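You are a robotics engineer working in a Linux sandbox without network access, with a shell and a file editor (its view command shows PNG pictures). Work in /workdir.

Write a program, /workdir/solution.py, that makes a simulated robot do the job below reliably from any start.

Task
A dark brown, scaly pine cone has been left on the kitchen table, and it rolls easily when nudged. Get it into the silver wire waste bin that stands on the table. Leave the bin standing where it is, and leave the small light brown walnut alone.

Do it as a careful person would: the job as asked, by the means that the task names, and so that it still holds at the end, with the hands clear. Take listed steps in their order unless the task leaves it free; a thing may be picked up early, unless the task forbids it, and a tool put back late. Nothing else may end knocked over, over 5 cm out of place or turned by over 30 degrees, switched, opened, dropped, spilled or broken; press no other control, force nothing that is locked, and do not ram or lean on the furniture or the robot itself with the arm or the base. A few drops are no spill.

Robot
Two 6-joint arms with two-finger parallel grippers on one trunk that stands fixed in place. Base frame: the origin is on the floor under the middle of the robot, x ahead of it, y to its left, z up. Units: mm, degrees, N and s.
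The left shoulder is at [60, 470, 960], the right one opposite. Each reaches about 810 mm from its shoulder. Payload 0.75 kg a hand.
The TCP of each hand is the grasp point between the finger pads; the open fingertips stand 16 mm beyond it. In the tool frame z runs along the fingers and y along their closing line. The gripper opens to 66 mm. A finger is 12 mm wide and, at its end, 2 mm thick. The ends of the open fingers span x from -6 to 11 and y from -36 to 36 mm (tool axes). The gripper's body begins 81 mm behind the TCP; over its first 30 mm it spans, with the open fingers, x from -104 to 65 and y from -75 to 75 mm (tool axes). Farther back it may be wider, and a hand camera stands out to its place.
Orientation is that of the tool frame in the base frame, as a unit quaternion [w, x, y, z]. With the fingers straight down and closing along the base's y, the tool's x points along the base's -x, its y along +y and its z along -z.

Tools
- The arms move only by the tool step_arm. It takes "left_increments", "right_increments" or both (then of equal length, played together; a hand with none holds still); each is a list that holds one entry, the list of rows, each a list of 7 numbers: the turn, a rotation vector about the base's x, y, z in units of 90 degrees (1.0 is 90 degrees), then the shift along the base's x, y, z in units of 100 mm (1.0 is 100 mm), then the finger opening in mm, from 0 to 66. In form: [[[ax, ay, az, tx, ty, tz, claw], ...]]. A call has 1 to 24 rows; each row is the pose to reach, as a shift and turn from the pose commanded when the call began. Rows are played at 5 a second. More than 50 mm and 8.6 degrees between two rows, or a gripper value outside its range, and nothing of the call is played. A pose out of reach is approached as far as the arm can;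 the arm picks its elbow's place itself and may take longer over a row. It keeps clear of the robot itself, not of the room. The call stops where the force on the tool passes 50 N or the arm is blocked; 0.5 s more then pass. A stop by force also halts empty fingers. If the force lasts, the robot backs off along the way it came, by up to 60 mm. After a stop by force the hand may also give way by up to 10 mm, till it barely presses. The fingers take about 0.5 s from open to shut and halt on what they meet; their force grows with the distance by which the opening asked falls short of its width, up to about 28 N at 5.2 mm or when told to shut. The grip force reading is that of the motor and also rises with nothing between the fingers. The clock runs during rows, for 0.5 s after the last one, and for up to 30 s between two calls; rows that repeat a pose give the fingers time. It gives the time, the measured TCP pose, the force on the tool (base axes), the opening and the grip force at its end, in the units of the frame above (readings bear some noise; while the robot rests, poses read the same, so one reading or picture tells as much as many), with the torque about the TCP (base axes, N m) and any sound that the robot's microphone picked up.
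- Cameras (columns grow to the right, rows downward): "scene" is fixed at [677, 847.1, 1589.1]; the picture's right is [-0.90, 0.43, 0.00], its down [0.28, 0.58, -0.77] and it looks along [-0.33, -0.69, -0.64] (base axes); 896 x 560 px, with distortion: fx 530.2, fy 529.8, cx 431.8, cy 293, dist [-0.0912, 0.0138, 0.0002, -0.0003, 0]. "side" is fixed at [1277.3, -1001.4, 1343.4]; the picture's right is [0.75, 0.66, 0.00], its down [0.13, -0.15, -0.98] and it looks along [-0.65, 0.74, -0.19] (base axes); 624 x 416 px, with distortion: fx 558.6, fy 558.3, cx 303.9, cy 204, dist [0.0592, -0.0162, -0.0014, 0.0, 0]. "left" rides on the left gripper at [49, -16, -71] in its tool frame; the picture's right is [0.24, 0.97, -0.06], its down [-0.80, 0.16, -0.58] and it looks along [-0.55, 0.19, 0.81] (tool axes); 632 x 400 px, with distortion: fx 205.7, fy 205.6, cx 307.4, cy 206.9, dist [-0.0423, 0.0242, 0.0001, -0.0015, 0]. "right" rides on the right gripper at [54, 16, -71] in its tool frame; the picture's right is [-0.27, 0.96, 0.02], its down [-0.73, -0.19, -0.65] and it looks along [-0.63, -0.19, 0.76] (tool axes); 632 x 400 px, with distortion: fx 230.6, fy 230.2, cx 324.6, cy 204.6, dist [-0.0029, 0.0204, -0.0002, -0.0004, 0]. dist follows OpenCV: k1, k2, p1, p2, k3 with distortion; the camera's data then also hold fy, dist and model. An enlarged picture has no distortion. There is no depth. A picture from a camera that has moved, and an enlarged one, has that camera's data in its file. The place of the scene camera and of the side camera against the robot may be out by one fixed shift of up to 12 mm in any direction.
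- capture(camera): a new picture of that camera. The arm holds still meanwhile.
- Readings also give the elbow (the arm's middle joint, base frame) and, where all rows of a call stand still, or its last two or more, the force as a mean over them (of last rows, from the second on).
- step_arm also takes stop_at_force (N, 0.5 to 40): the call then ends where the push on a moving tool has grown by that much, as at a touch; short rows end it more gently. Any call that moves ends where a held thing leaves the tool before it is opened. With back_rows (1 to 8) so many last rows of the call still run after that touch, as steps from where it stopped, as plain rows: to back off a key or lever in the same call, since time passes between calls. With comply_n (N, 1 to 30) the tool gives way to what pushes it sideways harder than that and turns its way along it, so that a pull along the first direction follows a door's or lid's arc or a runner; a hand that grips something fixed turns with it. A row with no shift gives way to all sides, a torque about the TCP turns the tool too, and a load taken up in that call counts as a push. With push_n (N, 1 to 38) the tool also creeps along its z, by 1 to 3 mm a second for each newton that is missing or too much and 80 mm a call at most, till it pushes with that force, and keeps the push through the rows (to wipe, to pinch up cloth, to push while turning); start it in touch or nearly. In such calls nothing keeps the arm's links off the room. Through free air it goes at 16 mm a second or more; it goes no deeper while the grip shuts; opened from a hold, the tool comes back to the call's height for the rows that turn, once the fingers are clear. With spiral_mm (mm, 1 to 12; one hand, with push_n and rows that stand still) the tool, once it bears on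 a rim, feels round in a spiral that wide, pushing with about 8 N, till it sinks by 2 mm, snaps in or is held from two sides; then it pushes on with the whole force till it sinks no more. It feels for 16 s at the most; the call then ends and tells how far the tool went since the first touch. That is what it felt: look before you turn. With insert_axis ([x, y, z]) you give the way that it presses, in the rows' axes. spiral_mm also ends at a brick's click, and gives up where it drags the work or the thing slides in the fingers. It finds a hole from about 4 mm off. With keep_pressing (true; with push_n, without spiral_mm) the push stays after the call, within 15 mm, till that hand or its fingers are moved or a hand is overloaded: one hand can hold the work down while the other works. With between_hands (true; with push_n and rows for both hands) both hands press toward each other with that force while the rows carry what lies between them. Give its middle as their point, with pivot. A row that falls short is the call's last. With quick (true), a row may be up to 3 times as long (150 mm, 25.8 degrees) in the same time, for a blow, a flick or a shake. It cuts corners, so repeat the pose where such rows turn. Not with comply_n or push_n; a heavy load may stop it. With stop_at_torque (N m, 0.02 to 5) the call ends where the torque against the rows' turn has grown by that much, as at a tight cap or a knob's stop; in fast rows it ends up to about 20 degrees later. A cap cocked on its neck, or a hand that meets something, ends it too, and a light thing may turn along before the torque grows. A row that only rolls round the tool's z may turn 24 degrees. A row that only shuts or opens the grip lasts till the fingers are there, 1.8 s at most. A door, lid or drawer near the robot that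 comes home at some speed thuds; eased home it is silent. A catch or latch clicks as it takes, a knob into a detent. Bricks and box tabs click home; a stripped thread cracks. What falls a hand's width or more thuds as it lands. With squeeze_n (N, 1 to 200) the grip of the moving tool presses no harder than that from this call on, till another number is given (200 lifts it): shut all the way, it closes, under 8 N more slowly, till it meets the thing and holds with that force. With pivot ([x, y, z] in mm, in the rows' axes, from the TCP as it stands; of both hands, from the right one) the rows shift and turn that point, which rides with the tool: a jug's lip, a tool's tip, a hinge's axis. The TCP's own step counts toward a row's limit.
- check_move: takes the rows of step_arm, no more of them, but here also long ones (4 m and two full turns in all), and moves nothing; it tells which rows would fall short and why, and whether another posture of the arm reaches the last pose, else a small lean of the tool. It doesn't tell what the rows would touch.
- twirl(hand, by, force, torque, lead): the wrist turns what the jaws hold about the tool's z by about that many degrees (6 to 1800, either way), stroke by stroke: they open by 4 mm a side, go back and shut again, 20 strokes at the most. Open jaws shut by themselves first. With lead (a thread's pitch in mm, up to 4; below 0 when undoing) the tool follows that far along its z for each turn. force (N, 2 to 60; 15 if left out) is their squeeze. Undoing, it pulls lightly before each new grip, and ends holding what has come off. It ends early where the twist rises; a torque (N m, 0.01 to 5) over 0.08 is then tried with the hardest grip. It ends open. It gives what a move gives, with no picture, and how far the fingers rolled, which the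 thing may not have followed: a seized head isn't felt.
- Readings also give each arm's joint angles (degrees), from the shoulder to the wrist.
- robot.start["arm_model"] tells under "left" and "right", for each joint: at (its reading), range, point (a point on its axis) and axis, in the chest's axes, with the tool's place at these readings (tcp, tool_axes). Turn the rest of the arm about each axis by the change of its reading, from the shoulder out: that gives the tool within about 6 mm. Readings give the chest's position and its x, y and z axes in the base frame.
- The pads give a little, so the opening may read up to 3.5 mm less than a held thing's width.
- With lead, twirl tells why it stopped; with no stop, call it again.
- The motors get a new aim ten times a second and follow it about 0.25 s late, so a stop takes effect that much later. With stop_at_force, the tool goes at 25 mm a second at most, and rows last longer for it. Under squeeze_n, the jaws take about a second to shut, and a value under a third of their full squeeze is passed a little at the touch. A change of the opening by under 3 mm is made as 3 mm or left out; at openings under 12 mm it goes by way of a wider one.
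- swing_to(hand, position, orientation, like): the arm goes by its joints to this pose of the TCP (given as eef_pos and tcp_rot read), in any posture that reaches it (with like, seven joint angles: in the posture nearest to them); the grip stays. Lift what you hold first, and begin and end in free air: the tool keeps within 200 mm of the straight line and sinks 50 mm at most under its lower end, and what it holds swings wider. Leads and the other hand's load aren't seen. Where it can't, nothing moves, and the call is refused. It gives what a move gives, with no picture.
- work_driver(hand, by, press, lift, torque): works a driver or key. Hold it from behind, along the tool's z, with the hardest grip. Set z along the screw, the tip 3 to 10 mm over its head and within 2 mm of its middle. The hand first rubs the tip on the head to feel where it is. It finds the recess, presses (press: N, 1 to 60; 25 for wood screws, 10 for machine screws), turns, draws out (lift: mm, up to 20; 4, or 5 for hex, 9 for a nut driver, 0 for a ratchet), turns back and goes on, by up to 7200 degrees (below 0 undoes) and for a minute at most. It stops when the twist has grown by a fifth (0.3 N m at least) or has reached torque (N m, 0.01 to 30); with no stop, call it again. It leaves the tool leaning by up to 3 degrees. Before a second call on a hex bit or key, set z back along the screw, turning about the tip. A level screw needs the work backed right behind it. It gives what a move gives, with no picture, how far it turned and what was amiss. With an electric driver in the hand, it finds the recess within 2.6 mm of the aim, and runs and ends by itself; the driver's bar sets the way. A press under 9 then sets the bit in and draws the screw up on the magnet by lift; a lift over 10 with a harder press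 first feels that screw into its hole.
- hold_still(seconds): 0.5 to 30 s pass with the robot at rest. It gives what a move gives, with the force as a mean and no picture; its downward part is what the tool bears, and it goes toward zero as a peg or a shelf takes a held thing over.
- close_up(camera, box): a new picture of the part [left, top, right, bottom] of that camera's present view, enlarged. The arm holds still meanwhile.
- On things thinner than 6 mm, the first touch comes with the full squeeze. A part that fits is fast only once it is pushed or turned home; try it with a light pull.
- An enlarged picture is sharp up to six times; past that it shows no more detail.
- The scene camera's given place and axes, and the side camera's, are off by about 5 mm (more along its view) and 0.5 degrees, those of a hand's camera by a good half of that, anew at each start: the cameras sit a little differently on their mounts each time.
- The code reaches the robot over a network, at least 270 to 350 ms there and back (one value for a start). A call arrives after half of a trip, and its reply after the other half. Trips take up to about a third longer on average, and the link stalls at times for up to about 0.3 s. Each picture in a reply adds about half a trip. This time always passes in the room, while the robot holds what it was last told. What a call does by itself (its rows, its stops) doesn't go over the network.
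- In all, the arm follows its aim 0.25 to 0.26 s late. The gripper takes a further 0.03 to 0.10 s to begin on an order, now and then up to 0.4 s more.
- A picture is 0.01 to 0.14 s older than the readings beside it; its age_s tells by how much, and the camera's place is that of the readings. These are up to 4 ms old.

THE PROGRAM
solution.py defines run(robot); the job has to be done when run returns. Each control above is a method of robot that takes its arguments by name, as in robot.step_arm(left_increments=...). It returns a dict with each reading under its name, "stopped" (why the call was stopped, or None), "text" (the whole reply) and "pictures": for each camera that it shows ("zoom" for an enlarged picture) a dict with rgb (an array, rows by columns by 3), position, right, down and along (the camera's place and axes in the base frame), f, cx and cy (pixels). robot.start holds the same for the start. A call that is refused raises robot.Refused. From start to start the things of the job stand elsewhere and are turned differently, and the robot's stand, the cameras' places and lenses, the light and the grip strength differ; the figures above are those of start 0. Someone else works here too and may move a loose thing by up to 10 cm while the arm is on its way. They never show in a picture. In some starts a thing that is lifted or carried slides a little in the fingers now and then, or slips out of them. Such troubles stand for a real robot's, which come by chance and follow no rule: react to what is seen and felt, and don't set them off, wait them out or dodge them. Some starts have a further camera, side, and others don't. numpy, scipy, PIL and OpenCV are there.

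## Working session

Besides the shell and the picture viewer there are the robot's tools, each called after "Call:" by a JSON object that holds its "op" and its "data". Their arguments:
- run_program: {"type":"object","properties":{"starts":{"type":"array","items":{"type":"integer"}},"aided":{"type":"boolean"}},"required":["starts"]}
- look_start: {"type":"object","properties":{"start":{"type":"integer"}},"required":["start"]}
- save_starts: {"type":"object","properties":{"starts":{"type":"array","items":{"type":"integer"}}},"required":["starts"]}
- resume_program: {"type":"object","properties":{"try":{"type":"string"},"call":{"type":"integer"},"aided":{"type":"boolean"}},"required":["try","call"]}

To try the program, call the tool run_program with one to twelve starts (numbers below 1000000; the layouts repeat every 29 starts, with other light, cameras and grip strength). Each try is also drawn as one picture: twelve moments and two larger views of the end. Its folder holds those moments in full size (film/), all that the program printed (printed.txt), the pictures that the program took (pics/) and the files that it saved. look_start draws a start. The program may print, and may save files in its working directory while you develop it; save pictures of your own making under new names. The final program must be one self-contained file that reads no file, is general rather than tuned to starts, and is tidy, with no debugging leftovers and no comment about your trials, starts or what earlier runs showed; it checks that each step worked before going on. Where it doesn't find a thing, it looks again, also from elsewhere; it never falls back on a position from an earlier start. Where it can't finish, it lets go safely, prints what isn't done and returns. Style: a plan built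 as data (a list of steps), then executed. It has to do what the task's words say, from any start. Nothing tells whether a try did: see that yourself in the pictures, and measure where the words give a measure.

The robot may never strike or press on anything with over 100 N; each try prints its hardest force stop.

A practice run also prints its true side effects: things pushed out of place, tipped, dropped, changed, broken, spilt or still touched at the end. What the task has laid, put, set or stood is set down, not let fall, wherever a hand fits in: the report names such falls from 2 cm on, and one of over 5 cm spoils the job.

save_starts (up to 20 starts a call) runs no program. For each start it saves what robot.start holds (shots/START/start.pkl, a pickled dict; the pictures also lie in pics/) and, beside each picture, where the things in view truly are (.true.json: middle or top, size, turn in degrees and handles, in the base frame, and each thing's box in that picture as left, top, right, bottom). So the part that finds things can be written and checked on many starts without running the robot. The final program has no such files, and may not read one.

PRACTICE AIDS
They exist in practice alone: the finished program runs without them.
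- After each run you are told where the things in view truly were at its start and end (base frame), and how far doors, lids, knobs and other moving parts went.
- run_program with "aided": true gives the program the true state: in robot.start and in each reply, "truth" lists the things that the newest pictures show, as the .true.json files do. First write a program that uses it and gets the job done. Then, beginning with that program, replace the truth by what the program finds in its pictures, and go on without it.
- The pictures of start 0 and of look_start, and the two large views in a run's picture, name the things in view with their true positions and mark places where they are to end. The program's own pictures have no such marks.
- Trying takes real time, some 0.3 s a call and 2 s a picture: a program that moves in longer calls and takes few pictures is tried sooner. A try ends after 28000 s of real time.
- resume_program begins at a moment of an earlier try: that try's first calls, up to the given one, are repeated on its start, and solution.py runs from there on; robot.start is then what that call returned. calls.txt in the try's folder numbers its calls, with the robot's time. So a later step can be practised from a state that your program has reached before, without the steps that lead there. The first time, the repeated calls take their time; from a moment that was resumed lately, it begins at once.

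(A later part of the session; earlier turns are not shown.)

```bash
cd /workdir/dev; cat p1.py
```

```text
"""Get the pine cone into the wire waste bin, leaving the bin and the walnut where they are.

Units are millimetres and degrees; places are in the robot's base frame unless told otherwise.
"""
from dataclasses import dataclass, field, replace
from functools import cached_property
from itertools import product
from typing import Callable, NamedTuple

import cv2
import numpy as np
from scipy.ndimage import map_coordinates
from scipy.optimize import least_squares, minimize
from scipy.spatial.transform import Rotation

UP = np.array([0.0, 0.0, 1.0])
USUAL_TABLE_HEIGHT = 750.0      # only where the search begins: the real height is measured
WORK_AREA = ((150.0, 1000.0), (-1200.0, 1200.0))


def unit(vectors):
    return vectors / (np.linalg.norm(vectors, axis=-1, keepdims=True) + 1e-12)


def circle(count, phase=0.0):
    angles = phase + np.arange(count) * 2 * np.pi / count
    return np.c_[np.cos(angles), np.sin(angles)]


def grid(*axes):
    return np.stack(np.meshgrid(*axes, indexing="ij"), -1).reshape(-1, len(axes)).astype(float)


def places(height, step, near=None, within=0.0):
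    """Points on a level plane: over the whole work area, or round one place."""
    spans = WORK_AREA if near is None else [(v - within, v + within) for v in near[:2]]
    return grid(*[np.arange(low, high + 1, step) for low, high in spans], [height])


def climb(score, start, steps):
    """The parameters near `start` at which `score` is highest, and that score."""
    simplex = np.vstack([np.zeros(len(start)), np.eye(len(start))])
    best = minimize(lambda x: -score(start + x * steps), simplex[0], method="Nelder-Mead",
                    options=dict(initial_simplex=simplex, xatol=0.03, fatol=1e-3))
    return start + best.x * steps, -best.fun


# ------------------------------------------------------------------------------------ pictures

def sample(image, pixels):
    """Interpolated values of a one-channel image; zero outside it."""
    return map_coordinates(image, [pixels[..., 1], pixels[..., 0]], order=1, output=np.float32)


def disc(radius):
    return cv2.getStructuringElement(cv2.MORPH_ELLIPSE, (2 * int(radius) + 1,) * 2)


class View:
    """A picture with its camera, and the colour classes that the cloth's white defines."""

    def __init__(self, picture):
        self.rgb = np.asarray(picture["rgb"], np.float32)
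        self.size = np.array(self.rgb.shape[1::-1])
        self.position = np.array(picture["position"], float)
        self.axes = Rotation.from_matrix([picture[k] for k in ("right", "down", "along")]).as_matrix()
        self.focal = np.array([picture["f"], picture.get("fy", picture["f"])], float)
        self.middle = np.array([picture["cx"], picture["cy"]], float)
        self.dist = np.array(picture.get("dist", np.zeros(5)), float)
        self.hidden = np.zeros(self.size[::-1], bool)

    def project(self, points):
        seen = (np.asarray(points) - self.position) @ self.axes.T
        depth = np.maximum(seen[..., 2], 1.0)
        x, y = seen[..., 0] / depth, seen[..., 1] / depth
        k1, k2, p1, p2, k3 = self.dist
        r2 = np.minimum(x * x + y * y, np.sum((0.6 * self.size / self.focal) ** 2))
        radial = 1 + r2 * (k1 + r2 * (k2 + r2 * k3)) + np.clip(2 * (p1 * y + p2 * x), -0.1, 0.1)
        return np.stack([x * radial + p2 * r2, y * radial + p1 * r2], -1) * self.focal + self.middle

    def rays(self, pixels):
        bent = (np.reshape(pixels, (-1, 1, 2)) - self.middle) / self.focal
        flat = cv2.undistortPoints(bent, np.eye(3), self.dist)[:, 0]
        return unit(np.c_[flat, np.ones(len(flat))] @ self.axes)

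    def normals(self, points, directions):
        """Unit vectors in the picture, across the lines through `points` along `directions`."""
        along = unit(self.project(points + 0.1 * unit(directions)) - self.project(points))
        return np.stack([along[..., 1], -along[..., 0]], -1)

    def shows(self, pixels, margin=0):
        return np.all((pixels >= margin) & (pixels <= self.size - 1 - margin), -1)

    def pixels_per_mm(self, point):
        return self.focal[0] / max((point - self.position) @ self.axes[2], 50.0)

    def hull(self, pixels):
        mask = np.zeros(self.size[::-1], np.uint8)
        if len(pixels):
            cv2.fillConvexPoly(mask, cv2.convexHull(np.round(pixels).astype(np.int32)), 1)
        return mask > 0

    def around(self, points, offsets):
        """Pixels of `offsets` (mm, across the line of sight) round each of `points`."""
        sight = unit(points - self.position)
        right = unit(np.cross(self.axes[1], sight))
        frame = np.stack([right, np.cross(sight, right)], -2)
        return self.project(points[..., None, :] + offsets @ frame)

    @cached_property
    def cloth(self):
        """The convex part of the picture that the green checked tablecloth covers."""
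        red, green, blue = np.moveaxis(cv2.GaussianBlur(self.rgb, (0, 0), 0.8), -1, 0)
        greens = (green > 1.2 * red + 6) & (green > 0.9 * blue) & (blue > 0.85 * red)
        corners = self.project(places(USUAL_TABLE_HEIGHT, 20))
        greens &= self.hull(corners[self.shows(corners, -self.size[0])])
        square = 25 * self.focal[0] * max(-self.axes[2, 2], 0.4) / max(self.position[2] - USUAL_TABLE_HEIGHT, 120)
        density = cv2.blur(greens.astype(np.float32), (2 * int(square) + 1,) * 2)
        labels = cv2.connectedComponents((density > 0.08).astype(np.uint8))[1]
        sizes = np.bincount(labels[greens], minlength=labels.max() + 1)
        kept = greens & (labels > 0) & (sizes >= 0.1 * sizes.max())[labels]
        return self.hull(np.argwhere(kept)[:, ::-1])

    @cached_property
    def colours(self):
        """The picture as a share of the colour of the cloth's white squares."""
        smooth = cv2.GaussianBlur(self.rgb, (0, 0), 0.8)
        cloth = smooth[self.cloth] if self.cloth.any() else np.full((1, 3), 210, np.float32)
        light = cloth.min(1)
        return smooth / np.maximum(np.median(cloth[light >= np.percentile(light, 90)], 0), 30)

    @cached_property
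    def redness(self):
        red, green = self.colours[..., 0], self.colours[..., 1]
        return (red - green) / (red + green + 0.03)

    @cached_property
    def green(self):
        return (self.redness < -0.04) & (self.colours[..., 1] - self.colours[..., 0] > 0.035)

    @cached_property
    def brown(self):
        return (self.redness > 0.07) & ~self.hidden

    @cached_property
    def dark_brown(self):
        return self.brown & (self.colours[..., 0] < 0.62)


# ----------------------------------------------------------------------------- cone and walnut

USUAL_CONE_RADIUS = 32.0
# The cone's outline as (distance from its axis, height over its widest ring), in radii.
CONE_PROFILE = np.array([(0.36, -0.96), (0.70, -0.68), (0.87, -0.45), (0.97, -0.2), (1.0, 0.0),
                         (0.97, 0.24), (0.92, 0.42), (0.82, 0.66), (0.68, 0.9), (0.3, 1.35)])
DISC = np.vstack([circle(4) * 0.3, circle(9) * 0.65, circle(14) * 0.95])


@dataclass
class Cone:
    centre: np.ndarray                  # the middle of its widest ring
    axis: np.ndarray = field(default_factory=UP.copy)
    radius: float = USUAL_CONE_RADIUS
    slimness: float = 1.0

    @property
    def upright(self):
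        return self.axis[2] > 0.7

    @property
    def ring_height(self):
        return self.extent(-UP)

    def extent(self, directions):
        """How far the cone stands out from its centre along each unit direction."""
        along = np.asarray(directions) @ self.axis
        parts = np.stack([np.sqrt(np.maximum(1 - along ** 2, 0)), along * self.slimness], -1)
        return self.radius * (parts @ CONE_PROFILE.T).max(-1)


def spot_blob(view, points, colour, inner, outer):
    """The one of `points` that best looks like a disc of `colour` on the cloth, and how well."""
    likely = view.cloth & cv2.dilate(colour.astype(np.uint8), np.ones((7, 7)))
    points = points[sample(likely, view.project(points)) > 0]
    if not len(points):
        return None, 0.0
    ring = view.around(points, np.vstack([circle(20) * outer, circle(20, 0.15) * (outer + 8)]))
    filled = sample(colour, view.around(points, DISC * inner)).mean(1)
    on_cloth = np.minimum(sample(view.green, ring).mean(1) / 0.4, 1)
    scores = on_cloth * (filled - 0.8 * sample(colour, ring).mean(1))
    best = points[scores.argmax()]
    equals = (scores >= scores.max() - 0.04) & (np.linalg.norm(points - best, axis=1) < outer)
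    return points[equals].mean(0), scores.max()


def spot_cone(view, table, near=None, within=0.0, least=0.6):
    """Roughly where a picture shows the cone on the table, or None."""
    points = places(table + USUAL_CONE_RADIUS, 6, near, within)
    place, score = spot_blob(view, points, view.dark_brown, 25, 48)
    return place if score >= least else None


def spot_walnut(view, table, cone):
    """Where a picture shows the walnut, or None."""
    points = places(table + 16, 5, cone, 450)
    beside_cone = np.linalg.norm(np.cross(points - view.position, unit(cone - view.position)), axis=1) > 45
    place, score = spot_blob(view, points[beside_cone], view.brown, 13, 27)
    return place if score >= 0.6 else None


class Outline(NamedTuple):
    camera: np.ndarray
    normals: np.ndarray                 # of planes through the camera that touch the cone


def trace_cone(view, place, walnut):
    """The part of the cone's outline that lies in front of bare cloth."""
    scale = view.pixels_per_mm(place)
    backdrop = (view.cloth & ~view.hidden).astype(np.uint8)
    mask = view.hull(view.around(place, circle(24) * 54)) & backdrop & view.dark_brown
    mask = cv2.morphologyEx(cv2.morphologyEx(mask, cv2.MORPH_OPEN, disc(1)), cv2.MORPH_CLOSE, disc(3 * scale))
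    mask &= cv2.dilate(cv2.morphologyEx(mask, cv2.MORPH_OPEN, disc(6 * scale)), disc(16 * scale))
    contours = cv2.findContours(mask, cv2.RETR_EXTERNAL, cv2.CHAIN_APPROX_NONE)[0]
    if not contours:
        return Outline(view.position, np.empty((0, 3)))
    contour = max(contours, key=cv2.contourArea)[:, 0]
    outward = circle(48)
    tips = contour[(contour @ outward.T).argmax(0)].astype(float)

    def beyond(distances):
        return tips[:, None] + outward[:, None] * distances[:, None]

    halo = view.around(place, circle(96) * 44)
    clear = sample(view.cloth, halo[(halo @ outward.T).argmax(0)]) > 0
    clear &= sample(cv2.erode(backdrop, disc(5), borderValue=0), tips) > 0
    clear &= sample(view.brown, beyond(np.arange(5.0, 9.0))).mean(1) < 0.3
    if walnut is not None:
        clear &= np.linalg.norm(np.cross(view.rays(tips), walnut - view.position), axis=1) > 36
    light = view.rgb[..., 1]
    shifts = np.arange(-1.0, 3.6, 0.25)
    rise = sample(light, beyond(shifts + 1)) - sample(light, beyond(shifts - 1))
    tips += outward * np.where(rise.max(1) > 12, shifts[rise.argmax(1)], 0.0)[:, None]
    tangent = outward @ [[0, 1], [-1, 0]]
    return Outline(view.position, unit(np.cross(view.rays(tips + tangent), view.rays(tips - tangent)))[clear])


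class ConeFit(NamedTuple):
    cone: Cone                          # as it appears from the last outline's camera
    skew: Rotation                      # turns a move as the arm reads it into the move that its camera sees
    misfit: float

    @property
    def plausible(self):
        return self.misfit < 1.05 and self.skew.magnitude() < 0.17 and 26 < self.cone.radius < 38

    def goal(self, pose, tool_point):
        """Where a point of the tool, last seen from `pose`, has to be read so as to lie at the cone's centre."""
        start = pose.to_base(tool_point)
        return start + self.skew.inv().apply(self.cone.centre - start)


def fit_cone(outlines, guess):
    """The cone, lying or standing like `guess`, that fits outlines taken from a moving hand."""
    last = outlines[-1].camera

    def build(x):
        cone = Cone(guess.centre + x[:3], unit(guess.axis + x[3:6]), USUAL_CONE_RADIUS + x[6], 1 + x[7])
        return cone, Rotation.from_rotvec(x[8:])

    def gaps(x):
        cone, skew = build(x)
        return np.concatenate([normals @ (cone.centre - last - skew.apply(camera - last)) + cone.extent(normals)
                               for camera, normals in outlines]) * USUAL_CONE_RADIUS / cone.radius

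    give = np.r_[[100] * 3, [0.06, 0.06, 0.06] if guess.upright else [1.0, 1.0, 0.1], 3, 0.08, [0.1] * 3]
    fit = least_squares(lambda x: np.r_[np.arcsinh(gaps(x * give)), x], np.zeros(len(give)))
    return ConeFit(*build(fit.x * give), np.sqrt(2 * fit.cost / (len(fit.fun) - len(give))))


def recognise_cone(outline, place):
    """The cone that fits one outline best: standing, unless lying some way fits clearly better."""
    standing = fit_cone([outline], Cone(place))
    lying = min((fit_cone([outline], Cone(place, unit(np.r_[way, -0.3]))) for way in circle(6)), key=lambda f: f.misfit)
    return lying if lying.misfit < 0.7 * standing.misfit else standing


# ------------------------------------------------------------------------------------- fingers

# Edges round the tip of an open finger as its hand's camera sees them (tool frame, y mirrored).
FINGER_EDGES = np.array([[(-11.0, 35.7, -14.0), (-0.6, 33.0, 16.0)],
                         [(-0.6, 33.0, 16.0), (9.1, 33.0, 16.0)],
                         [(9.1, 34.7, 16.0), (15.3, 47.3, -14.0)]])


def finger_mask(view, tcp, rotation):
    """The part of a hand camera's picture that the open fingers cover."""
    (left_root, left_tip), _, (right_tip, right_root) = FINGER_EDGES
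    corners = np.array([left_tip, right_tip, 2.4 * left_root - 1.4 * left_tip, 2.4 * right_root - 1.4 * right_tip])
    left, right = [view.hull(view.project(tcp + rotation.apply(corners * [1, side, 1]))) for side in (-1, 1)]
    return cv2.dilate((left | right).astype(np.uint8), disc(6)) > 0


def camera_error(view, tcp, rotation):
    """How far a hand's camera sits from its stated place (tool frame), judged by the open fingers."""
    shares = np.linspace(0.08, 0.92, 10)[:, None]
    edges = [edge * [1, side, 1] for side in (-1, 1) for edge in FINGER_EDGES[:, ::side]]
    points = tcp + rotation.apply(np.vstack([a + shares * (b - a) for a, b in edges]))
    across = view.normals(points, rotation.apply(np.repeat([b - a for a, b in edges], len(shares), 0)))
    light = np.sqrt(cv2.GaussianBlur(view.rgb.max(2), (0, 0), 0.5))

    def contrast(shift, gap):
        pixels = view.project(points - rotation.apply(shift)[..., None, :])
        return (sample(light, pixels + gap * across) - sample(light, pixels - gap * across)).mean(-1)

    shifts = grid(*[np.arange(-9, 10)] * 3)
    shift, score = climb(lambda s: contrast(s, 1.0), shifts[contrast(shifts, 2.5).argmax()], 0.7)
    return shift if score > 1.0 else None


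# ----------------------------------------------------------------------------------------- bin

# The bin's wire rings as (radius, height), in rim radii, and the counts of its sides and uprights.
BIN_RINGS = np.array([(0.795, 0.02), (0.868, 0.775), (0.942, 1.56), (1.0, 2.125)])
BIN_SIDES, BIN_UPRIGHTS = 16, 22
CLEAR_SUPPORT = 0.15                    # more than the cloth's pattern or a chair's spindles give


@dataclass
class Bin:
    foot: np.ndarray                    # the middle of its floor, on the table
    radius: float                       # of its rim
    support: float                      # the mean line strength along its wires in a picture

    @property
    def top(self):
        return self.foot[2] + BIN_RINGS[-1, 1] * self.radius

    def radius_at(self, height):
        return self.radius * np.interp((height - self.foot[2]) / self.radius, BIN_RINGS[:, 1], BIN_RINGS[:, 0])

    def holds(self, points):
        off_axis = np.linalg.norm(points[..., :2] - self.foot[:2], axis=-1)
        return (off_axis < self.radius_at(points[..., 2])) & (points[..., 2] < self.top)

    def wall_distance(self, points):
        off_axis = np.linalg.norm(points[..., :2] - self.foot[:2], axis=-1)
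        over = np.maximum(points[..., 2] - self.top, 0)
        return np.hypot(off_axis - 0.99 * self.radius_at(points[..., 2]), over) - 3.5


def bin_wires(turn=None):
    """Points and directions along the wires of a bin of radius 1; only its rings if the turn is unknown."""
    def corners(ring, count):
        return np.c_[ring[0] * circle(count, turn or 0.0), np.full(count, ring[1])]

    def along(starts, ends, count):
        shares = (np.arange(count)[:, None, None] + 0.5) / count
        return (starts + shares * (ends - starts)).reshape(-1, 3), np.tile(ends - starts, (count, 1))

    if turn is None:
        rings = [corners(ring * [0.99, 1], 36) for ring in BIN_RINGS]
        wires = [along(ring, np.roll(ring, 1, 0), 1) for ring in rings]
    else:
        rings = [corners(ring, BIN_SIDES) for ring in BIN_RINGS]
        wires = [along(ring, np.roll(ring, 1, 0), 5) for ring in rings]
        wires.append(along(corners(BIN_RINGS[0], BIN_UPRIGHTS), corners(BIN_RINGS[-1], BIN_UPRIGHTS), 10))
    return [np.vstack(part) for part in zip(*wires)]


class WireMap:
    """How much each pixel looks like a thin line, for each direction of the line."""
    DIRECTIONS = 12

    def __init__(self, view, scale, slack):
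        self.view = view
        image = cv2.GaussianBlur(np.log(view.rgb + 25), (0, 0), max(0.5, 0.8 * scale))
        half = max(1.8, 4 * scale)
        maps = []
        for normal in circle(2 * self.DIRECTIONS)[:self.DIRECTIONS]:
            tangent = half * np.array([-normal[1], normal[0]])
            line = sum(self.shifted(image, k * tangent) for k in (-1, -0.5, 0, 0.5, 1)) / 5
            sides = (line - self.shifted(line, half * normal)) * (line - self.shifted(line, -half * normal))
            maps.append(np.tanh(np.sqrt(np.maximum(sides.mean(2), 0)) / 0.12))
        maps = np.array(maps)
        self.maps = np.array([cv2.GaussianBlur(m, (0, 0), max(0.5, slack * scale)) for m in maps - maps.mean(0)])

    @staticmethod
    def shifted(image, by):
        return cv2.warpAffine(image, np.c_[np.eye(2), by], image.shape[1::-1], borderMode=cv2.BORDER_REPLICATE)

    def support(self, bins, wires):
        """Mean line strength along the wires of bins given as rows (x, y, z, radius)."""
        points = bins[..., None, :3] + bins[..., None, 3:4] * wires[0]
        pixels, normals = self.view.project(points), self.view.normals(points, wires[1])
        angle = np.arctan2(normals[..., 1], normals[..., 0])
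        layer = np.round(angle / np.pi * self.DIRECTIONS) % self.DIRECTIONS
        shown = self.view.shows(pixels)
        pixels[..., 1] += layer * self.view.size[1]
        values = sample(self.maps.reshape(-1, self.view.size[0]), pixels) * shown
        return values.sum(-1) / np.maximum(shown.sum(-1), 0.75 * shown.shape[-1])


def spot_bin(view, table, near=None, within=0.0):
    """The wire bin that a picture supports best, or None."""
    feet = places(table, 8, near, within)
    feet = feet[view.shows(view.project(feet + 130 * UP))]
    if near is None:
        floor = np.c_[DISC * 130, np.zeros(len(DISC))]
        feet = feet[sample(view.green, view.project(feet[:, None] + floor)).mean(1) > 0.12]
    if not len(feet):
        return None
    scale = view.pixels_per_mm(np.median(feet, 0) + 130 * UP)
    coarse, fine, rings = WireMap(view, scale, 3.0), WireMap(view, scale, 0.8), bin_wires()
    bins = np.vstack([np.c_[feet, np.full(len(feet), radius)] for radius in np.arange(108, 146, 4)])
    scores = np.concatenate([coarse.support(part, rings) for part in np.array_split(bins, len(bins) // 2000 + 1)])

    def score(x, turned):
        return fine.support(np.r_[x[:2], table, x[2]], bin_wires(x[3]) if turned else rings)

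    fits = []
    for rough in bins[np.argsort(-scores)[:8]]:
        x, _ = climb(lambda x: score(x, False), rough[[0, 1, 3]], np.array([3, 3, 1.5]))
        turn = max(np.arange(0, np.pi, 0.02), key=lambda t: score(np.r_[x, t], True))
        fits.append(climb(lambda x: score(x, True), np.r_[x, turn], np.array([1, 1, 0.5, 0.01])))
    x, best = max(fits, key=lambda fit: fit[1])
    return Bin(np.r_[x[:2], table], x[2], best)
```

```bash
cd /workdir/dev; cat p2.py
```

```text
# ---------------------------------------------------------------------------------------- arms

SHOULDERS = {"left": np.array([60.0, 470.0, 960.0]), "right": np.array([60.0, -470.0, 960.0])}
UPPER_ARM, FOREARM, HAND_LENGTH = 305.9, 300.0, 199.7
OPEN, SHUT = 66.0, 0.0
GRIP_FORCE, FULL_FORCE = 18, 200
# The hand as balls (x, y, z, radius) in the tool frame; the last one is the room for the cone.
HAND_BALLS = np.array([(x, side * y, z, radius) for side in (-1, 1) for x, y, z, radius in
                       [(4, 35, 10, 7), (3, 42, -8, 13), (0, 50, -32, 18), (0, 56, -60, 22), (0, 55, -96, 27)]]
                      + [(0, 0, -100, 32), (-82, 0, -107, 37), (50, 0, -86, 30), (0, 0, -145, 38), (0, 0, -195, 38),
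                         (4, 0, -3, 36)], float)
LINK_RADIUS = 34.0


class Setback(Exception):
    """A step did not work out; the job goes on from a fresh look."""


class Pose(NamedTuple):
    position: np.ndarray
    rotation: Rotation

    @property
    def forward(self):
        return self.rotation.apply(UP)

    @property
    def wrist(self):
        return self.position - HAND_LENGTH * self.forward

    def to_base(self, points):
        return self.position + self.rotation.apply(points)

    def to_tool(self, points):
        return self.rotation.inv().apply(points - self.position)

    def within(self, other, distance, angle):
        return (np.linalg.norm(other.position - self.position) < distance
                and np.degrees((other.rotation * self.rotation.inv()).magnitude()) < angle)

    def shifted(self, by):
        return Pose(self.position + by, self.rotation)

    def placing(self, tool_point, point):
        """The pose with the same rotation that has `tool_point` at `point`."""
        return Pose(point - self.rotation.apply(tool_point), self.rotation)

    def swung(self, rotation):
        """The pose with the same wrist and another rotation."""
        return Pose(self.wrist + rotation.apply(HAND_LENGTH * UP), rotation)


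class Posture(NamedTuple):
    """How a hand is held: its fingers lean by `tilt` from straight down, `yaw` away from outward."""
    tilt: float
    yaw: float = 0.0
    roll: float = 0.0
    side: int = 1                       # the fingertips pass the cone with it toward the tool's +x (1) or -x (-1)


class Arm:
    """One arm: its geometry, its latest readings, and moves to absolute poses."""

    def __init__(self, robot, side):
        self.robot, self.side, self.shoulder = robot, side, SHOULDERS[side]
        self.readings = robot.start
        self.commanded = self.pose
        self.opening = OPEN
        self.camera_shift = None
        self.way_out = []               # poses that lead out of a tight place, in order

    @property
    def pose(self):
        w, x, y, z = self.readings[f"{self.side}_tcp_rot"]
        return Pose(np.array(self.readings[f"{self.side}_eef_pos"], float), Rotation.from_quat([x, y, z, w]))

    @property
    def width(self):
        return self.readings[f"{self.side}_grip_width"]

    @property
    def holding(self):
        return self.opening == SHUT and self.width > 25

    def distance(self, point):
        return np.linalg.norm((point - self.shoulder)[..., :2], axis=-1)

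    def heading(self, point):
        """The turn about the vertical that points the arm at `point`."""
        x, y = (point - self.shoulder)[:2]
        return Rotation.from_rotvec(np.arctan2(y, x) * UP)

    def aimed(self, point, posture, distance=0.0):
        """The pose that has `point` on the middle line of the pads, `distance` ahead of the TCP."""
        angles = [posture.yaw, 180 - posture.tilt, posture.roll]
        rotation = self.heading(point) * Rotation.from_euler("ZYZ", angles, degrees=True)
        return Pose(point - rotation.apply(ahead(distance)), rotation)

    def lookout(self, toward):
        """A pose high over the table with the hand's camera looking down and out."""
        return self.aimed(self.shoulder + self.heading(toward).apply([270, 0, 230]), Posture(0))

    @property
    def home(self):
        return self.lookout(self.shoulder + [1, 0, 0])

    def stretch(self, pose):
        return np.linalg.norm(pose.wrist - self.shoulder)

    def elbow(self, pose):
        line, length = unit(pose.wrist - self.shoulder), np.clip(self.stretch(pose), 50, UPPER_ARM + FOREARM - 1)
        along = (length ** 2 + UPPER_ARM ** 2 - FOREARM ** 2) / (2 * length)
        return self.shoulder + line * along + unit(UP - line * line[2]) * np.sqrt(UPPER_ARM ** 2 - along ** 2)

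    def wrist_bend(self, pose):
        """How far the hand is bent down, or half as far aside, from the forearm. A nearly straight wrist can lock."""
        forearm, sideways = unit(pose.wrist - self.elbow(pose)), self.heading(pose.wrist).apply([0, 1, 0])
        along, aside, down = np.array([forearm, sideways, np.cross(sideways, forearm)]) @ pose.forward
        return np.degrees(np.arctan2(down + 0.5 * abs(aside), along))

    def reaches(self, pose):
        return 170 < self.stretch(pose) < 596 and 5 < self.wrist_bend(pose) < 118

    def balls(self, pose):
        """Centres and radii of balls that cover the arm at `pose`."""
        elbow = self.elbow(pose)
        links = np.vstack([np.linspace(self.shoulder, elbow, 7)[2:], np.linspace(elbow, pose.wrist, 9)[1:-1]])
        return np.vstack([links, pose.to_base(HAND_BALLS[:, :3])]), np.r_[[LINK_RADIUS] * len(links), HAND_BALLS[:, 3]]

    def between(self, start, end, shares):
        """Poses on the way between two poses, with the wrist sweeping round the shoulder."""
        headings = [self.heading(pose.wrist) for pose in (start, end)]
        wrists = [h.inv().apply(pose.wrist - self.shoulder) for h, pose in zip(headings, (start, end))]
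        turns = [h.inv() * pose.rotation for h, pose in zip(headings, (start, end))]
        heading, turn = [a * Rotation.from_rotvec(np.outer(shares, (a.inv() * b).as_rotvec()))
                         for a, b in (headings, turns)]
        wrist = self.shoulder + heading.apply(wrists[0] + np.outer(shares, wrists[1] - wrists[0]))
        return [Pose(w + rotation.apply(HAND_LENGTH * UP), rotation) for w, rotation in zip(wrist, heading * turn)]

    def path(self, start, end, step):
        """Poses from `start` (left out) to `end`, about `step` mm and at most 7 degrees apart."""
        marks = self.between(start, end, np.linspace(0, 1, 9))
        worst = max(max(np.linalg.norm(b.position - a.position) / step,
                        np.degrees((b.rotation * a.rotation.inv()).magnitude()) / 7) for a, b in zip(marks, marks[1:]))
        return self.between(start, end, np.linspace(0, 1, int(8 * worst) + 2)[1:]) if worst > 1e-4 else []

    def play(self, poses, **options):
        """Run poses as the rows of one call; tells what kept the hand from the last one, or None."""
        rows = [np.r_[(pose.rotation * self.commanded.rotation.inv()).as_rotvec(degrees=True) / 90,
                      (pose.position - self.commanded.position) / 100, self.opening].tolist() for pose in poses]
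        self.readings = self.robot.step_arm(**{f"{self.side}_increments": [rows]}, **options)
        stopped = self.readings["stopped"]
        self.commanded = self.pose if stopped or "out of reach" in self.readings["text"] else poses[-1]
        arrived = self.commanded.within(poses[-1], 15, 4) and self.pose.within(poses[-1], 70, 12)
        return stopped or (None if arrived else "it fell short of its goal")

    def move(self, *goals, step=35.0):
        was_holding = self.holding
        poses = [pose for a, b in zip((self.commanded, *goals), goals) for pose in self.path(a, b, step)]
        for first in range(0, len(poses), 24):
            trouble = self.play(poses[first:first + 24])
            if was_holding and not self.holding:
                raise Setback("the cone slipped out of the fingers")
            if trouble:
                raise Setback(f"the {self.side} arm stopped: {trouble}")

    def creep(self, tool_point, goal, tolerance):
        """Bring a point of the tool to a nearby goal in spite of joint friction; gives the miss in tool axes.

        Where it can, it swings the hand about the wrist, which sticks far less than the shoulder.
        """
        sideways = self.heading(self.commanded.wrist).apply([0, 1, 0])
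        for _ in range(12):
            miss = self.pose.to_tool(goal) - tool_point
            if (np.abs(miss) < tolerance).all():
                break
            shift = self.pose.rotation.apply(np.where(np.abs(miss) < 0.7 * np.array(tolerance), 0, miss))
            lever = np.cross(sideways, self.pose.to_base(tool_point) - self.pose.wrist)
            angle = np.clip(shift @ lever / (lever @ lever), -0.11, 0.11)
            swung = self.commanded.swung(Rotation.from_rotvec(angle * sideways) * self.commanded.rotation)
            self.move(swung.shifted(shift - angle * lever), step=6)
            lag = self.commanded.position - self.pose.position
            if np.linalg.norm(lag - np.clip(lag[2], 0, 15) * UP) > 25:
                break
        return self.pose.to_tool(goal) - tool_point

    def make_up_for_sag(self, goal):
        """Change the command by as much as the hand, by its readings, is away from `goal`."""
        self.move(Pose(self.commanded.position + goal.position - self.pose.position,
                       goal.rotation * self.pose.rotation.inv() * self.commanded.rotation), step=6)

    def sink_until_borne(self, lowest):
        """Go down in small steps until the hand follows no more."""
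        heights = [np.inf] * 3 + [self.pose.position[2]]
        while heights[-4] - heights[-1] > 2.5 and heights[-1] > lowest:
            self.move(self.commanded.shifted(-2.5 * UP))
            heights.append(self.pose.position[2])

    def shut(self, force=GRIP_FORCE):
        self.opening = SHUT
        self.play([self.commanded] * 2, squeeze_n=force)

    def open(self):
        """Open the fingers. A very small change is left out, so a wide hold may need a full squeeze first."""
        for again in False, True:
            if again:
                self.shut(FULL_FORCE)
            self.opening = OPEN
            self.play([self.commanded] * 2)
            if self.width > OPEN - 0.7 or self.readings[f"{self.side}_finger_force"] < 3:
                return
        self.shut()
        raise Setback(f"the {self.side} fingers do not open")

    def rock(self):
        """Roll the hand gently to and fro for a few seconds."""
        position, rotation = self.commanded
        rolls = [Rotation.from_rotvec(angle * UP, degrees=True) for angle in (7, 0, -7, 0) * 3]
        self.play([Pose(position, rotation * roll) for roll in rolls])

    def back_out(self):
        way_out, self.way_out = self.way_out, []
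        self.move(*way_out, step=12)

    def look(self):
        """A picture from the open hand's camera, with the camera's place corrected against the fingers."""
        self.readings = self.robot.hold_still(seconds=0.5)
        view = View(self.robot.capture(camera=self.side)["pictures"][self.side])
        if self.camera_shift is None:
            self.camera_shift = camera_error(view, *self.pose)
        if self.camera_shift is not None:
            view.position += self.pose.rotation.apply(self.camera_shift)
        view.hidden = finger_mask(view, *self.pose)
        return view


def ahead(distance):
    """A point on the middle line of the pads, in the tool frame."""
    return np.array([4.0, 0.0, distance])
```

```bash
cd /workdir/dev; head -c 29000 p3.py
```

```text
# ------------------------------------------------------------------------- choosing safe poses

PLATFORM = np.array([(-210.0, -595.0, 775.0), (181.0, 595.0, 833.0)])       # the plate that bears the arms
WALNUT_RADIUS = 22.0
AMPLE_GAP, SAFE_GAP, LEAST_GAP = 45.0, 25.0, 12.0                           # between the arm and the bin
SAG = 25.0                              # a rising hand comes to rest about this far below its command
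FINGERTIP_LEAD = 16.0                   # how far the fingertips stand beyond the TCP
HOVER = 150.0                           # the cone's distance from the TCP at the first close look
# The further looks: (that distance, how exactly to get there, how far off the cone may then prove to be).
APPROACH = [(90, (4, 2, 7), 35), (55, (3, 1, 5), 10), (42, (3, 0.6, 5), 6)]
# The cone is wider than the gap between the fingertips, so they pass beside its widest ring
# and then swing in under it: (how far back, how far aside) from the grasp.
DETOUR = [(35, 20), (17, 22), (0, 18), (0, 0)]
# For the same reason it has to slide out sideways: from a leaning hand, or from a level one if it fits tightly.
LEANING = [Posture(tilt) for tilt in (45, 55, 65, 75)]
LEVEL = [Posture(80, yaw) for yaw in (-30, 30, 0, -60, 60)]
TIGHT_FIT = 62.5


def awkwardness(posture):
    tilt, yaw, roll, _ = np.abs(posture)
    leaning = np.sin(np.radians(posture.tilt)) * np.cos(np.radians(roll)) > 0.22
    unusual = 40 * (yaw + roll > 0) + 80 * (posture.side != (1 if leaning else -1))
    return tilt + 3 * max(tilt - 35, 0) + 0.6 * yaw + 0.2 * roll + unusual


POSTURES = sorted((Posture(tilt, yaw, roll, side) for tilt, yaw, roll, side
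                   in product(range(-20, 51, 5), range(-90, 91, 30), range(-135, 136, 15), (-1, 1))
                   if tilt >= 10 or yaw == 0), key=awkwardness)


def detour(cone, posture):
    """Where the cone's centre is in the tool frame, stage by stage, until the fingertips stand just over the table."""
    depth = FINGERTIP_LEAD + 12 - cone.ring_height
    return [ahead(depth + back) + [posture.side * aside, 0, 0] for back, aside in DETOUR]


class Grasp(NamedTuple):
    cost: float
    posture: Posture


@dataclass
class Scene:
    """What is known about the table and the things on it."""
    table: float = USUAL_TABLE_HEIGHT
    bin: Bin = None
    cone: Cone = None
    walnut: np.ndarray = None
    shunned: list = field(default_factory=list)     # poses from which an approach to the cone came to nothing

    @property
    def cone_in_bin(self):
        return self.bin.holds(self.cone.centre)

    def gap(self, arm, pose, with_cone=True):
        """The arm's distance from the bin; next to nothing if the pose is strained or too near anything else."""
        centres, radii = (part[:None if with_cone else -1] for part in arm.balls(pose))
        room = [centres[:, 2] - self.table - 2, np.linalg.norm(centres - np.clip(centres, *PLATFORM), axis=1) - 6]
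        if self.walnut is not None:
            room.append(np.linalg.norm(centres - self.walnut, axis=1) - WALNUT_RADIUS - 6)
        gap = (self.bin.wall_distance(centres) - radii).min()
        return gap if arm.reaches(pose) and (np.array(room) > radii).all() else min(gap, gap / 10, LEAST_GAP / 2)

    def gap_along(self, arm, start, end):
        return min(self.gap(arm, pose) for pose in arm.path(start, end, 25) or [end])

    def way_up(self, arm, pose):
        """A pose over `pose` from which the arm can swing freely above the bin, and the gap on the way there."""
        wanted = np.clip(self.gap(arm, pose), SAFE_GAP, AMPLE_GAP) - 2
        heading = arm.heading(pose.wrist)
        best = arm.lookout(pose.wrist), -np.inf
        for back, lean in sorted(product(range(0, 271, 30), range(0, 46, 15)), key=sum):
            high = Pose(pose.position - heading.apply([back, 0, 0]),
                        Rotation.from_rotvec(heading.apply([0, -lean, 0]), degrees=True) * pose.rotation)
            lowest = (high.to_base(HAND_BALLS[:, :3])[:, 2] - HAND_BALLS[:, 3]).min()
            high = high.shifted(max(self.bin.top + AMPLE_GAP + SAG - lowest, 0) * UP)
            if high.forward[2] < -0.15 and arm.reaches(high) and self.gap(arm, high) > best[1]:
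                best = max(best, (high, self.gap_along(arm, pose, high)), key=lambda way: way[1])
                if best[1] > wanted:
                    break
        return best

    def approach_cost(self, arm, posture, limit=np.inf):
        """How unattractive it is to come at the cone in this posture; infinite if unsafe or over `limit`."""
        hover = arm.aimed(self.cone.centre, posture, HOVER)
        poses = [hover.placing(point, self.cone.centre)
                 for point in [ahead(HOVER), ahead(HOVER / 2), *detour(self.cone, posture)]]
        if not arm.reaches(poses[-1]) or arm.wrist_bend(poses[-1]) < 19:
            return np.inf
        strain = awkwardness(posture) + 5 * max(arm.stretch(poses[-1]) - 580, 0)
        strain += 50 * sum(hover.within(pose, 50, 25) for pose in self.shunned)

        def cost(gap):
            return strain + 2.5 * max(AMPLE_GAP - gap, 0) if gap >= LEAST_GAP else np.inf

        gap = min(self.gap(arm, pose, with_cone=False) for pose in poses)
        return cost(min(gap, self.way_up(arm, hover)[1])) if cost(gap) < limit else np.inf

    def slant(self, arm, posture):
        """By how many degrees the fingers would close off the square to the cone's axis."""
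        closing = arm.aimed(self.cone.centre, posture).rotation.apply([0, 1, 0])
        return np.degrees(np.arcsin(min(abs(closing @ (UP if self.cone.upright else self.cone.axis)), 1)))

    def best_grasp(self, arm, limit=np.inf):
        """The best way for this arm to take the cone, or None."""
        best = None
        for posture in POSTURES:
            if awkwardness(posture) >= limit:
                break
            if self.slant(arm, posture) < 8 and (cost := self.approach_cost(arm, posture, limit)) < limit:
                best, limit = Grasp(cost, posture), cost
        return best

    def suits(self, arm, posture, margin):
        """Whether the cone can be taken in this posture, and in no other that is better by `margin`."""
        cost = self.approach_cost(arm, posture)
        return (cost < np.inf and self.slant(arm, posture) < (8 if self.cone.upright else 30)
                and self.best_grasp(arm, limit=cost - margin) is None)

    def release_pose(self, arm, least_gap, postures):
        """The lowest pose, in one of `postures`, that has the cone well inside the bin's mouth; or None."""
        outward = arm.heading(self.bin.foot).apply([1, 0, 0])
        offsets = sorted(np.linspace(-1, 1, 11) * (self.bin.radius - 66), key=abs)
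        for height in np.arange(self.table + 40, self.bin.top + 110, 10):
            for posture, offset in product(postures, offsets):
                pose = arm.aimed(np.r_[self.bin.foot[:2], height] + offset * outward, posture)
                if arm.reaches(pose) and self.gap(arm, pose) >= least_gap:
                    if self.way_up(arm, pose)[1] >= least_gap - 2:
                        return pose
        return None

    def resting_place(self, view, giver, posture, taker):
        """A free place well inside the cloth where `giver` can set the cone down for `taker`; else its old place.

        Also gives the turn that the hand, which took the cone in `posture`, makes on the way there.
        """
        spots = places(self.table + self.cone.ring_height, 30)
        surround = np.c_[circle(16) * 110, np.full(16, -self.cone.ring_height)]
        from_rim = np.linalg.norm(spots - self.bin.foot, axis=1) - self.bin.radius
        free = sample(view.cloth, view.project(spots[:, None] + surround)).min(1) > 0
        free &= (spots[:, 0] > PLATFORM[1, 0] + 130) & (from_rim > 90)
        if self.walnut is not None:
            free &= np.linalg.norm(spots - self.walnut, axis=1) > 120
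        effort = np.maximum(taker.distance(spots), 540) + 0.3 * giver.distance(spots) - np.minimum(from_rim, 190)
        taken = giver.aimed(self.cone.centre, posture).rotation
        yaws = sorted(range(-60, 61, 20), key=abs)
        for less_tilt, spot, yaw in product((0, 15), spots[free][np.argsort(effort[free])][:30], yaws):
            new = posture._replace(tilt=posture.tilt - less_tilt, yaw=yaw)
            turn = giver.aimed(spot, new).rotation * taken.inv()
            then = replace(self, cone=replace(self.cone, centre=spot, axis=turn.apply(self.cone.axis)))
            if then.approach_cost(giver, new) < awkwardness(new) + 20 and then.best_grasp(taker, limit=80):
                return spot, turn
        return self.cone.centre, Rotation.identity()


# ----------------------------------------------------------------------------------- the steps

class Job:
    """The robot, what it knows so far, and the steps that plans are made of."""

    def __init__(self, robot):
        self.robot = robot
        self.arms = [Arm(robot, side) for side in SHOULDERS]
        self.scene = Scene()
        self.camera_shift = None        # puts the scene camera in agreement with the arms
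        self.overview = None            # its latest picture
        self.posture = None             # in which the cone is taken
        self.hover = None               # where the approach that is under way began
        self.outlines = []              # the first and the latest outline of the cone on the way down
        self.fit = None                 # the cone that fits them
        self.taken_at = None            # the hand's pose as it gripped the cone
        self.wedged = False             # the cone stayed between the open fingers

    def other(self, arm):
        return next(other for other in self.arms if other is not arm)

    @property
    def least_gap(self):
        return AMPLE_GAP if self.camera_shift is None else SAFE_GAP

    def fixed_view(self, camera="scene"):
        view = View(self.robot.capture(camera=camera)["pictures"][camera])
        if camera == "scene":
            view.position += 0 if self.camera_shift is None else self.camera_shift
            self.overview = view
        return view

    def views(self):
        """Pictures of the table: from the fixed cameras, then from the empty hands as they turn about."""
        yield self.overview
        if "side" in self.robot.start["pictures"]:
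            yield self.fixed_view("side")
        middle = np.array([450.0, 0.0, 0.0]) if self.scene.cone is None else self.scene.cone.centre
        free = sorted((arm for arm in self.arms if not arm.holding), key=lambda arm: arm.distance(middle))
        for arm in free:
            for toward in [middle] + [arm.shoulder * [1, across, 1] + [330, 0, 0] for across in (0.7, 0, 1.4)]:
                arm.move(arm.lookout(toward))
                yield arm.look()
                yield self.fixed_view()
            arm.move(arm.home)

    def travel(self, arm, goal):
        """Go to `goal` by way of the free air over the bin, unless it is close by."""
        near = np.linalg.norm(goal.position - arm.commanded.position) < 130
        if near and self.scene.gap_along(arm, arm.commanded, goal) >= SAFE_GAP:
            arm.move(goal, step=25)
        else:
            arm.move(self.scene.way_up(arm, arm.commanded)[0], self.scene.way_up(arm, goal)[0], goal)

    def track_bin(self):
        """Look at the bin again, unless the arm hides too much of it; tells whether it has been moved."""
        before = self.scene.bin
        seen = spot_bin(self.fixed_view(), self.scene.table, before.foot, 120)
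        if seen is not None and seen.support > 0.6 * before.support and abs(seen.radius - before.radius) < 5:
            self.scene.bin = replace(seen, support=max(seen.support, before.support))
        return np.linalg.norm(self.scene.bin.foot - before.foot) > 10

    def clear_hand(self, arm):
        """Take the hand up into free air; an empty one opens and goes home."""
        arm.back_out()
        if self.scene.bin is not None:
            arm.move(self.scene.way_up(arm, arm.commanded)[0], step=25)
        if not arm.holding:
            if arm.opening != OPEN:
                arm.open()
            arm.move(arm.home)

    def find_bin(self):
        """Take a clear sighting, or a faint one that another picture bears out."""
        self.fixed_view()
        faint = []
        for seen in filter(None, (spot_bin(view, self.scene.table) for view in self.views())):
            borne_out = [earlier for earlier in faint if np.linalg.norm(earlier.foot - seen.foot) < 40]
            if borne_out or seen.support >= CLEAR_SUPPORT:
                self.scene.bin = borne_out[0] if borne_out else seen
                return
            faint.append(seen)
        raise Setback("the bin is not to be seen")

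    def find_cone(self):
        """Take a clear sighting anywhere, else a faint one where the cone should be, else a fair one anywhere."""
        scene = self.scene
        if any(arm.holding for arm in self.arms):
            return
        searches = [dict(least=0.85), dict(least=0.6)]
        if scene.cone is not None:
            searches.insert(1, dict(least=0.45, near=scene.cone.centre, within=100))
        for view, search in ((view, search) for view in self.views() for search in searches):
            place = spot_cone(view, scene.table, **search)
            if place is not None:
                if scene.cone is None or np.linalg.norm(place - scene.cone.centre) > 20:
                    scene.cone = Cone(place)
                return
        scene.cone = None
        raise Setback("the cone is not to be seen on the table")

    def find_walnut(self):
        """The walnut only has to be kept clear of, so the job goes on even if no picture shows it."""
        for view in self.views():
            self.note_walnut(view)
            if self.scene.walnut is not None or self.scene.cone_in_bin:
                return

    def note_walnut(self, view):
        """Keep the walnut's last place where a picture does not show it, unless the cone now lies there."""
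        scene = self.scene
        place = spot_walnut(view, scene.table, scene.cone.centre)
        if place is not None or scene.walnut is None or np.linalg.norm(scene.walnut - scene.cone.centre) < 40:
            scene.walnut = place

    def hover_over_cone(self, arm):
        """Hold the open hand a little way from the cone, following it if it is not where it was."""
        scene = self.scene
        for patience in range(25, 151, 25):
            grasp = scene.best_grasp(arm)
            if grasp is None:
                raise Setback(f"the {arm.side} hand cannot get at the cone")
            self.posture, self.hover = grasp.posture, arm.aimed(scene.cone.centre, grasp.posture, HOVER)
            if np.linalg.norm(self.hover.position - arm.commanded.position) > 130:
                self.travel(arm, scene.way_up(arm, self.hover)[0])
                if self.track_bin():
                    continue
            self.travel(arm, self.hover)
            self.track_bin()
            if self.examine_cone(arm) and scene.suits(arm, self.posture, patience):
                return
        raise Setback("the hand gets no steady sight of the cone")

    def shun_failed_approach(self):
        if self.hover is not None:
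            self.scene.shunned.append(self.hover)
        self.hover = None

    def examine_cone(self, arm):
        """See from the hand where the cone is and how it lies; tells whether it is well in front of the hand."""
        scene, view = self.scene, arm.look()
        place = spot_cone(view, scene.table, scene.cone.centre, 160, least=0.45)
        if place is None:
            raise Setback("the cone is no longer where it was")
        offset = np.linalg.norm(place - scene.cone.centre)
        scene.cone = Cone(place)
        self.note_walnut(view)
        self.outlines = [trace_cone(view, place, scene.walnut)]
        if offset > 35 or len(self.outlines[0].normals) < 24:
            return False
        fit = recognise_cone(self.outlines[0], place)
        scene.cone = replace(fit.cone, centre=place)
        self.fit = fit._replace(cone=scene.cone)
        return True

    def close_in(self, arm):
        """Go toward the cone in stages, measuring its place and size more exactly at each."""
        for distance, tolerance, most_surprise in APPROACH:
            before, (cone, skew, _) = arm.pose.position, self.fit
            arm.creep(ahead(distance), self.fit.goal(arm.pose, ahead(distance)), tolerance)
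            moved = arm.pose.position - before
            expected = replace(cone, centre=cone.centre + moved - skew.apply(moved), axis=self.scene.cone.axis)
            self.outlines[1:] = [trace_cone(arm.look(), expected.centre, self.scene.walnut)]
            if len(self.outlines[1].normals) < 16:
                raise Setback("the hand has lost sight of the cone")
            self.fit = fit_cone(self.outlines, expected)
            if not self.fit.plausible or np.linalg.norm(self.fit.cone.centre - expected.centre) > most_surprise:
                raise Setback("the cone does not look as it did from farther away")

    def straddle_cone(self, arm):
        """Bring the open fingers to both sides of the cone's widest ring without touching it."""
        start = arm.pose
        for point in detour(self.fit.cone, self.posture):
            arm.way_out.insert(0, arm.commanded)
            if np.linalg.norm(arm.creep(point, self.fit.goal(start, point), (3, 0.5, 3.5))) > 8:
                raise Setback("the fingers did not get round the cone")

    def grip_cone(self, arm):
        arm.shut()
        if arm.width < 2 * self.fit.cone.radius - 14:
            arm.open()
            raise Setback("the fingers did not close on the cone's widest part")
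        self.taken_at, self.hover = arm.pose, None
        self.calibrate(self.fit.cone)

    def calibrate(self, cone):
        """Take the table's height and the scene camera's error from the cone as the hand measured it."""
        scene = self.scene
        scene.cone, scene.table = cone, cone.centre[2] - cone.ring_height
        scene.bin.foot[2] = scene.table
        seen = spot_cone(self.overview, scene.table, cone.centre, 42, least=0.7)
        if seen is not None:
            error = (cone.centre - seen) * [1, 1, 0]
            shift = error + (0 if self.camera_shift is None else self.camera_shift)
            if np.linalg.norm(shift) < 40:
                self.camera_shift = shift
                scene.bin.foot += error

    def lift_cone(self, arm):
        lifted = arm.commanded.shifted(55 * UP)
        arm.way_out = []
        arm.move(lifted, step=10)
        arm.move(self.scene.way_up(arm, lifted)[0], step=25)

    def set_cone_down(self, arm, taker):
        """Set the cone down the way it was picked up: within reach of `taker`, or else back where it was."""
        scene = self.scene
        spot, turn = scene.resting_place(self.overview, arm, self.posture, taker)
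        pose = Pose(spot, turn * self.taken_at.rotation).placing(self.taken_at.to_tool(scene.cone.centre), spot)
        self.travel(arm, pose.shifted(60 * UP))
        for height in 35, 16:
            arm.make_up_for_sag(pose.shifted(height * UP))
        arm.sink_until_borne(pose.position[2] - 12)
        arm.open()
        scene.cone, self.taken_at = replace(scene.cone, centre=spot, axis=turn.apply(scene.cone.axis)), pose
        *stages, held = detour(scene.cone, self.posture)
        centre = arm.pose.to_base(held)
        for point in stages[::-1]:
            arm.creep(point, centre, (3, 1, 4))
        arm.move(arm.commanded.shifted(-90 * pose.forward), step=12)

    def carry_to_bin(self, arm):
        """Hold the cone over the bin, following the bin if it is not where it was."""
        for _ in range(4):
            self.travel(arm, self.scene.way_up(arm, self.release_pose(arm))[0])
            if not self.track_bin():
                return
        raise Setback("the bin does not stay in one place")

    def release_pose(self, arm):
        for postures in [LEVEL, LEANING] if arm.width > TIGHT_FIT else [LEANING]:
            pose = self.scene.release_pose(arm, self.least_gap, postures)
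            if pose is not None:
                return pose
        raise Setback(f"the {arm.side} hand cannot reach into the bin")

    def lower_into_bin(self, arm):
        pose = self.release_pose(arm)
        entry = self.scene.way_up(arm, pose)[0]
        self.travel(arm, entry)
        arm.way_out = [entry]
        arm.move(pose, step=12)
        if np.linalg.norm((arm.pose.position - self.scene.bin.foot)[:2]) > self.scene.bin.radius - 48:
            raise Setback("the cone is not well inside the bin's mouth")

    def let_cone_go(self, arm):
        """Open the fingers, and give a cone that nearly fills them time to slide out."""
        arm.open()
        for _ in range(3):
            if "thud" not in arm.readings["text"]:
                arm.rock()
        self.feel_empty(arm)
        self.scene.cone = Cone(self.scene.bin.foot + USUAL_CONE_RADIUS * UP)

    def feel_empty(self, arm):
        arm.shut()
        self.wedged = arm.holding
        if self.wedged:
            raise Setback("the cone sticks between the fingers")


# ----------------------------------------------------------------------------------- the plans

ATTEMPTS = 8


class Step(NamedTuple):
    action: Callable
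    arguments: tuple = ()


def clearing_plan(job):
    return [Step(job.clear_hand, (arm,)) for arm in job.arms]


def survey_plan(job):
    """Get the hands out of the way and see where things are."""
    searches = [Step(job.find_bin), Step(job.find_cone), Step(job.find_walnut)]
    return [Step(job.shun_failed_approach)] + clearing_plan(job) + searches


def pick_up_plan(job, arm):
    actions = job.hover_over_cone, job.close_in, job.straddle_cone, job.grip_cone, job.lift_cone
    return clearing_plan(job) + [Step(action, (arm,)) for action in actions]


def delivery_plan(job):
    """Take the cone to the bin with one arm, by way of the table if it has to change hands or is wedged."""
    scene = job.scene
    releases = {arm: scene.release_pose(arm, SAFE_GAP, LEANING) for arm in job.arms}
    efforts = {arm: 70 if pose is None else 0.6 * max(pose.position[2] + 40 - scene.bin.top, 0)
               for arm, pose in releases.items()}
    if all(pose is None for pose in releases.values()):
        raise Setback("no hand reaches into the bin")
    arm = next((arm for arm in job.arms if arm.holding), None)
    steps = []
    if arm is None:
        costs = {arm: grasp.cost + efforts[arm] for arm in job.arms if (grasp := scene.best_grasp(arm))}
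        if not costs:
            raise Setback("no hand can get at the cone")
        arm = min(costs, key=costs.get)
        steps += pick_up_plan(job, arm)
    if releases[arm] is None or (arm.holding and job.wedged):
        giver, arm = arm, job.other(arm) if releases[arm] is None else arm
        steps += [Step(job.set_cone_down, (giver, arm)), Step(job.feel_empty, (giver,))] + pick_up_plan(job, arm)
    return steps + [Step(action, (arm,)) for action in (job.carry_to_bin, job.lower_into_bin, job.let_cone_go)]


def letting_go_plan(job):
    return [Step(job.set_cone_down, (arm, arm)) for arm in job.arms if arm.holding]


def execute(job, planner):
    """Make a plan and run its steps until one fails; tells whether all of them worked."""
    try:
        for step in planner(job):
            step.action(*step.arguments)
    except (Setback, job.robot.Refused) as setback:
        print(f"Setback: {setback}.")
        return False
    return True


def run(robot):
    job = Job(robot)
    for attempts_left in range(ATTEMPTS, -1, -1):
        if not execute(job, survey_plan):
            continue
        if job.scene.cone_in_bin:
            print("Done: the pine cone lies in the bin.")
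            return
        if attempts_left:
            execute(job, delivery_plan)
    execute(job, letting_go_plan)
    execute(job, clearing_plan)
    print("Not done: the pine cone has not been seen in the bin.")
```

```bash
cd /workdir/dev; tail -c +29001 p3.py
```

```text
(no output)
```

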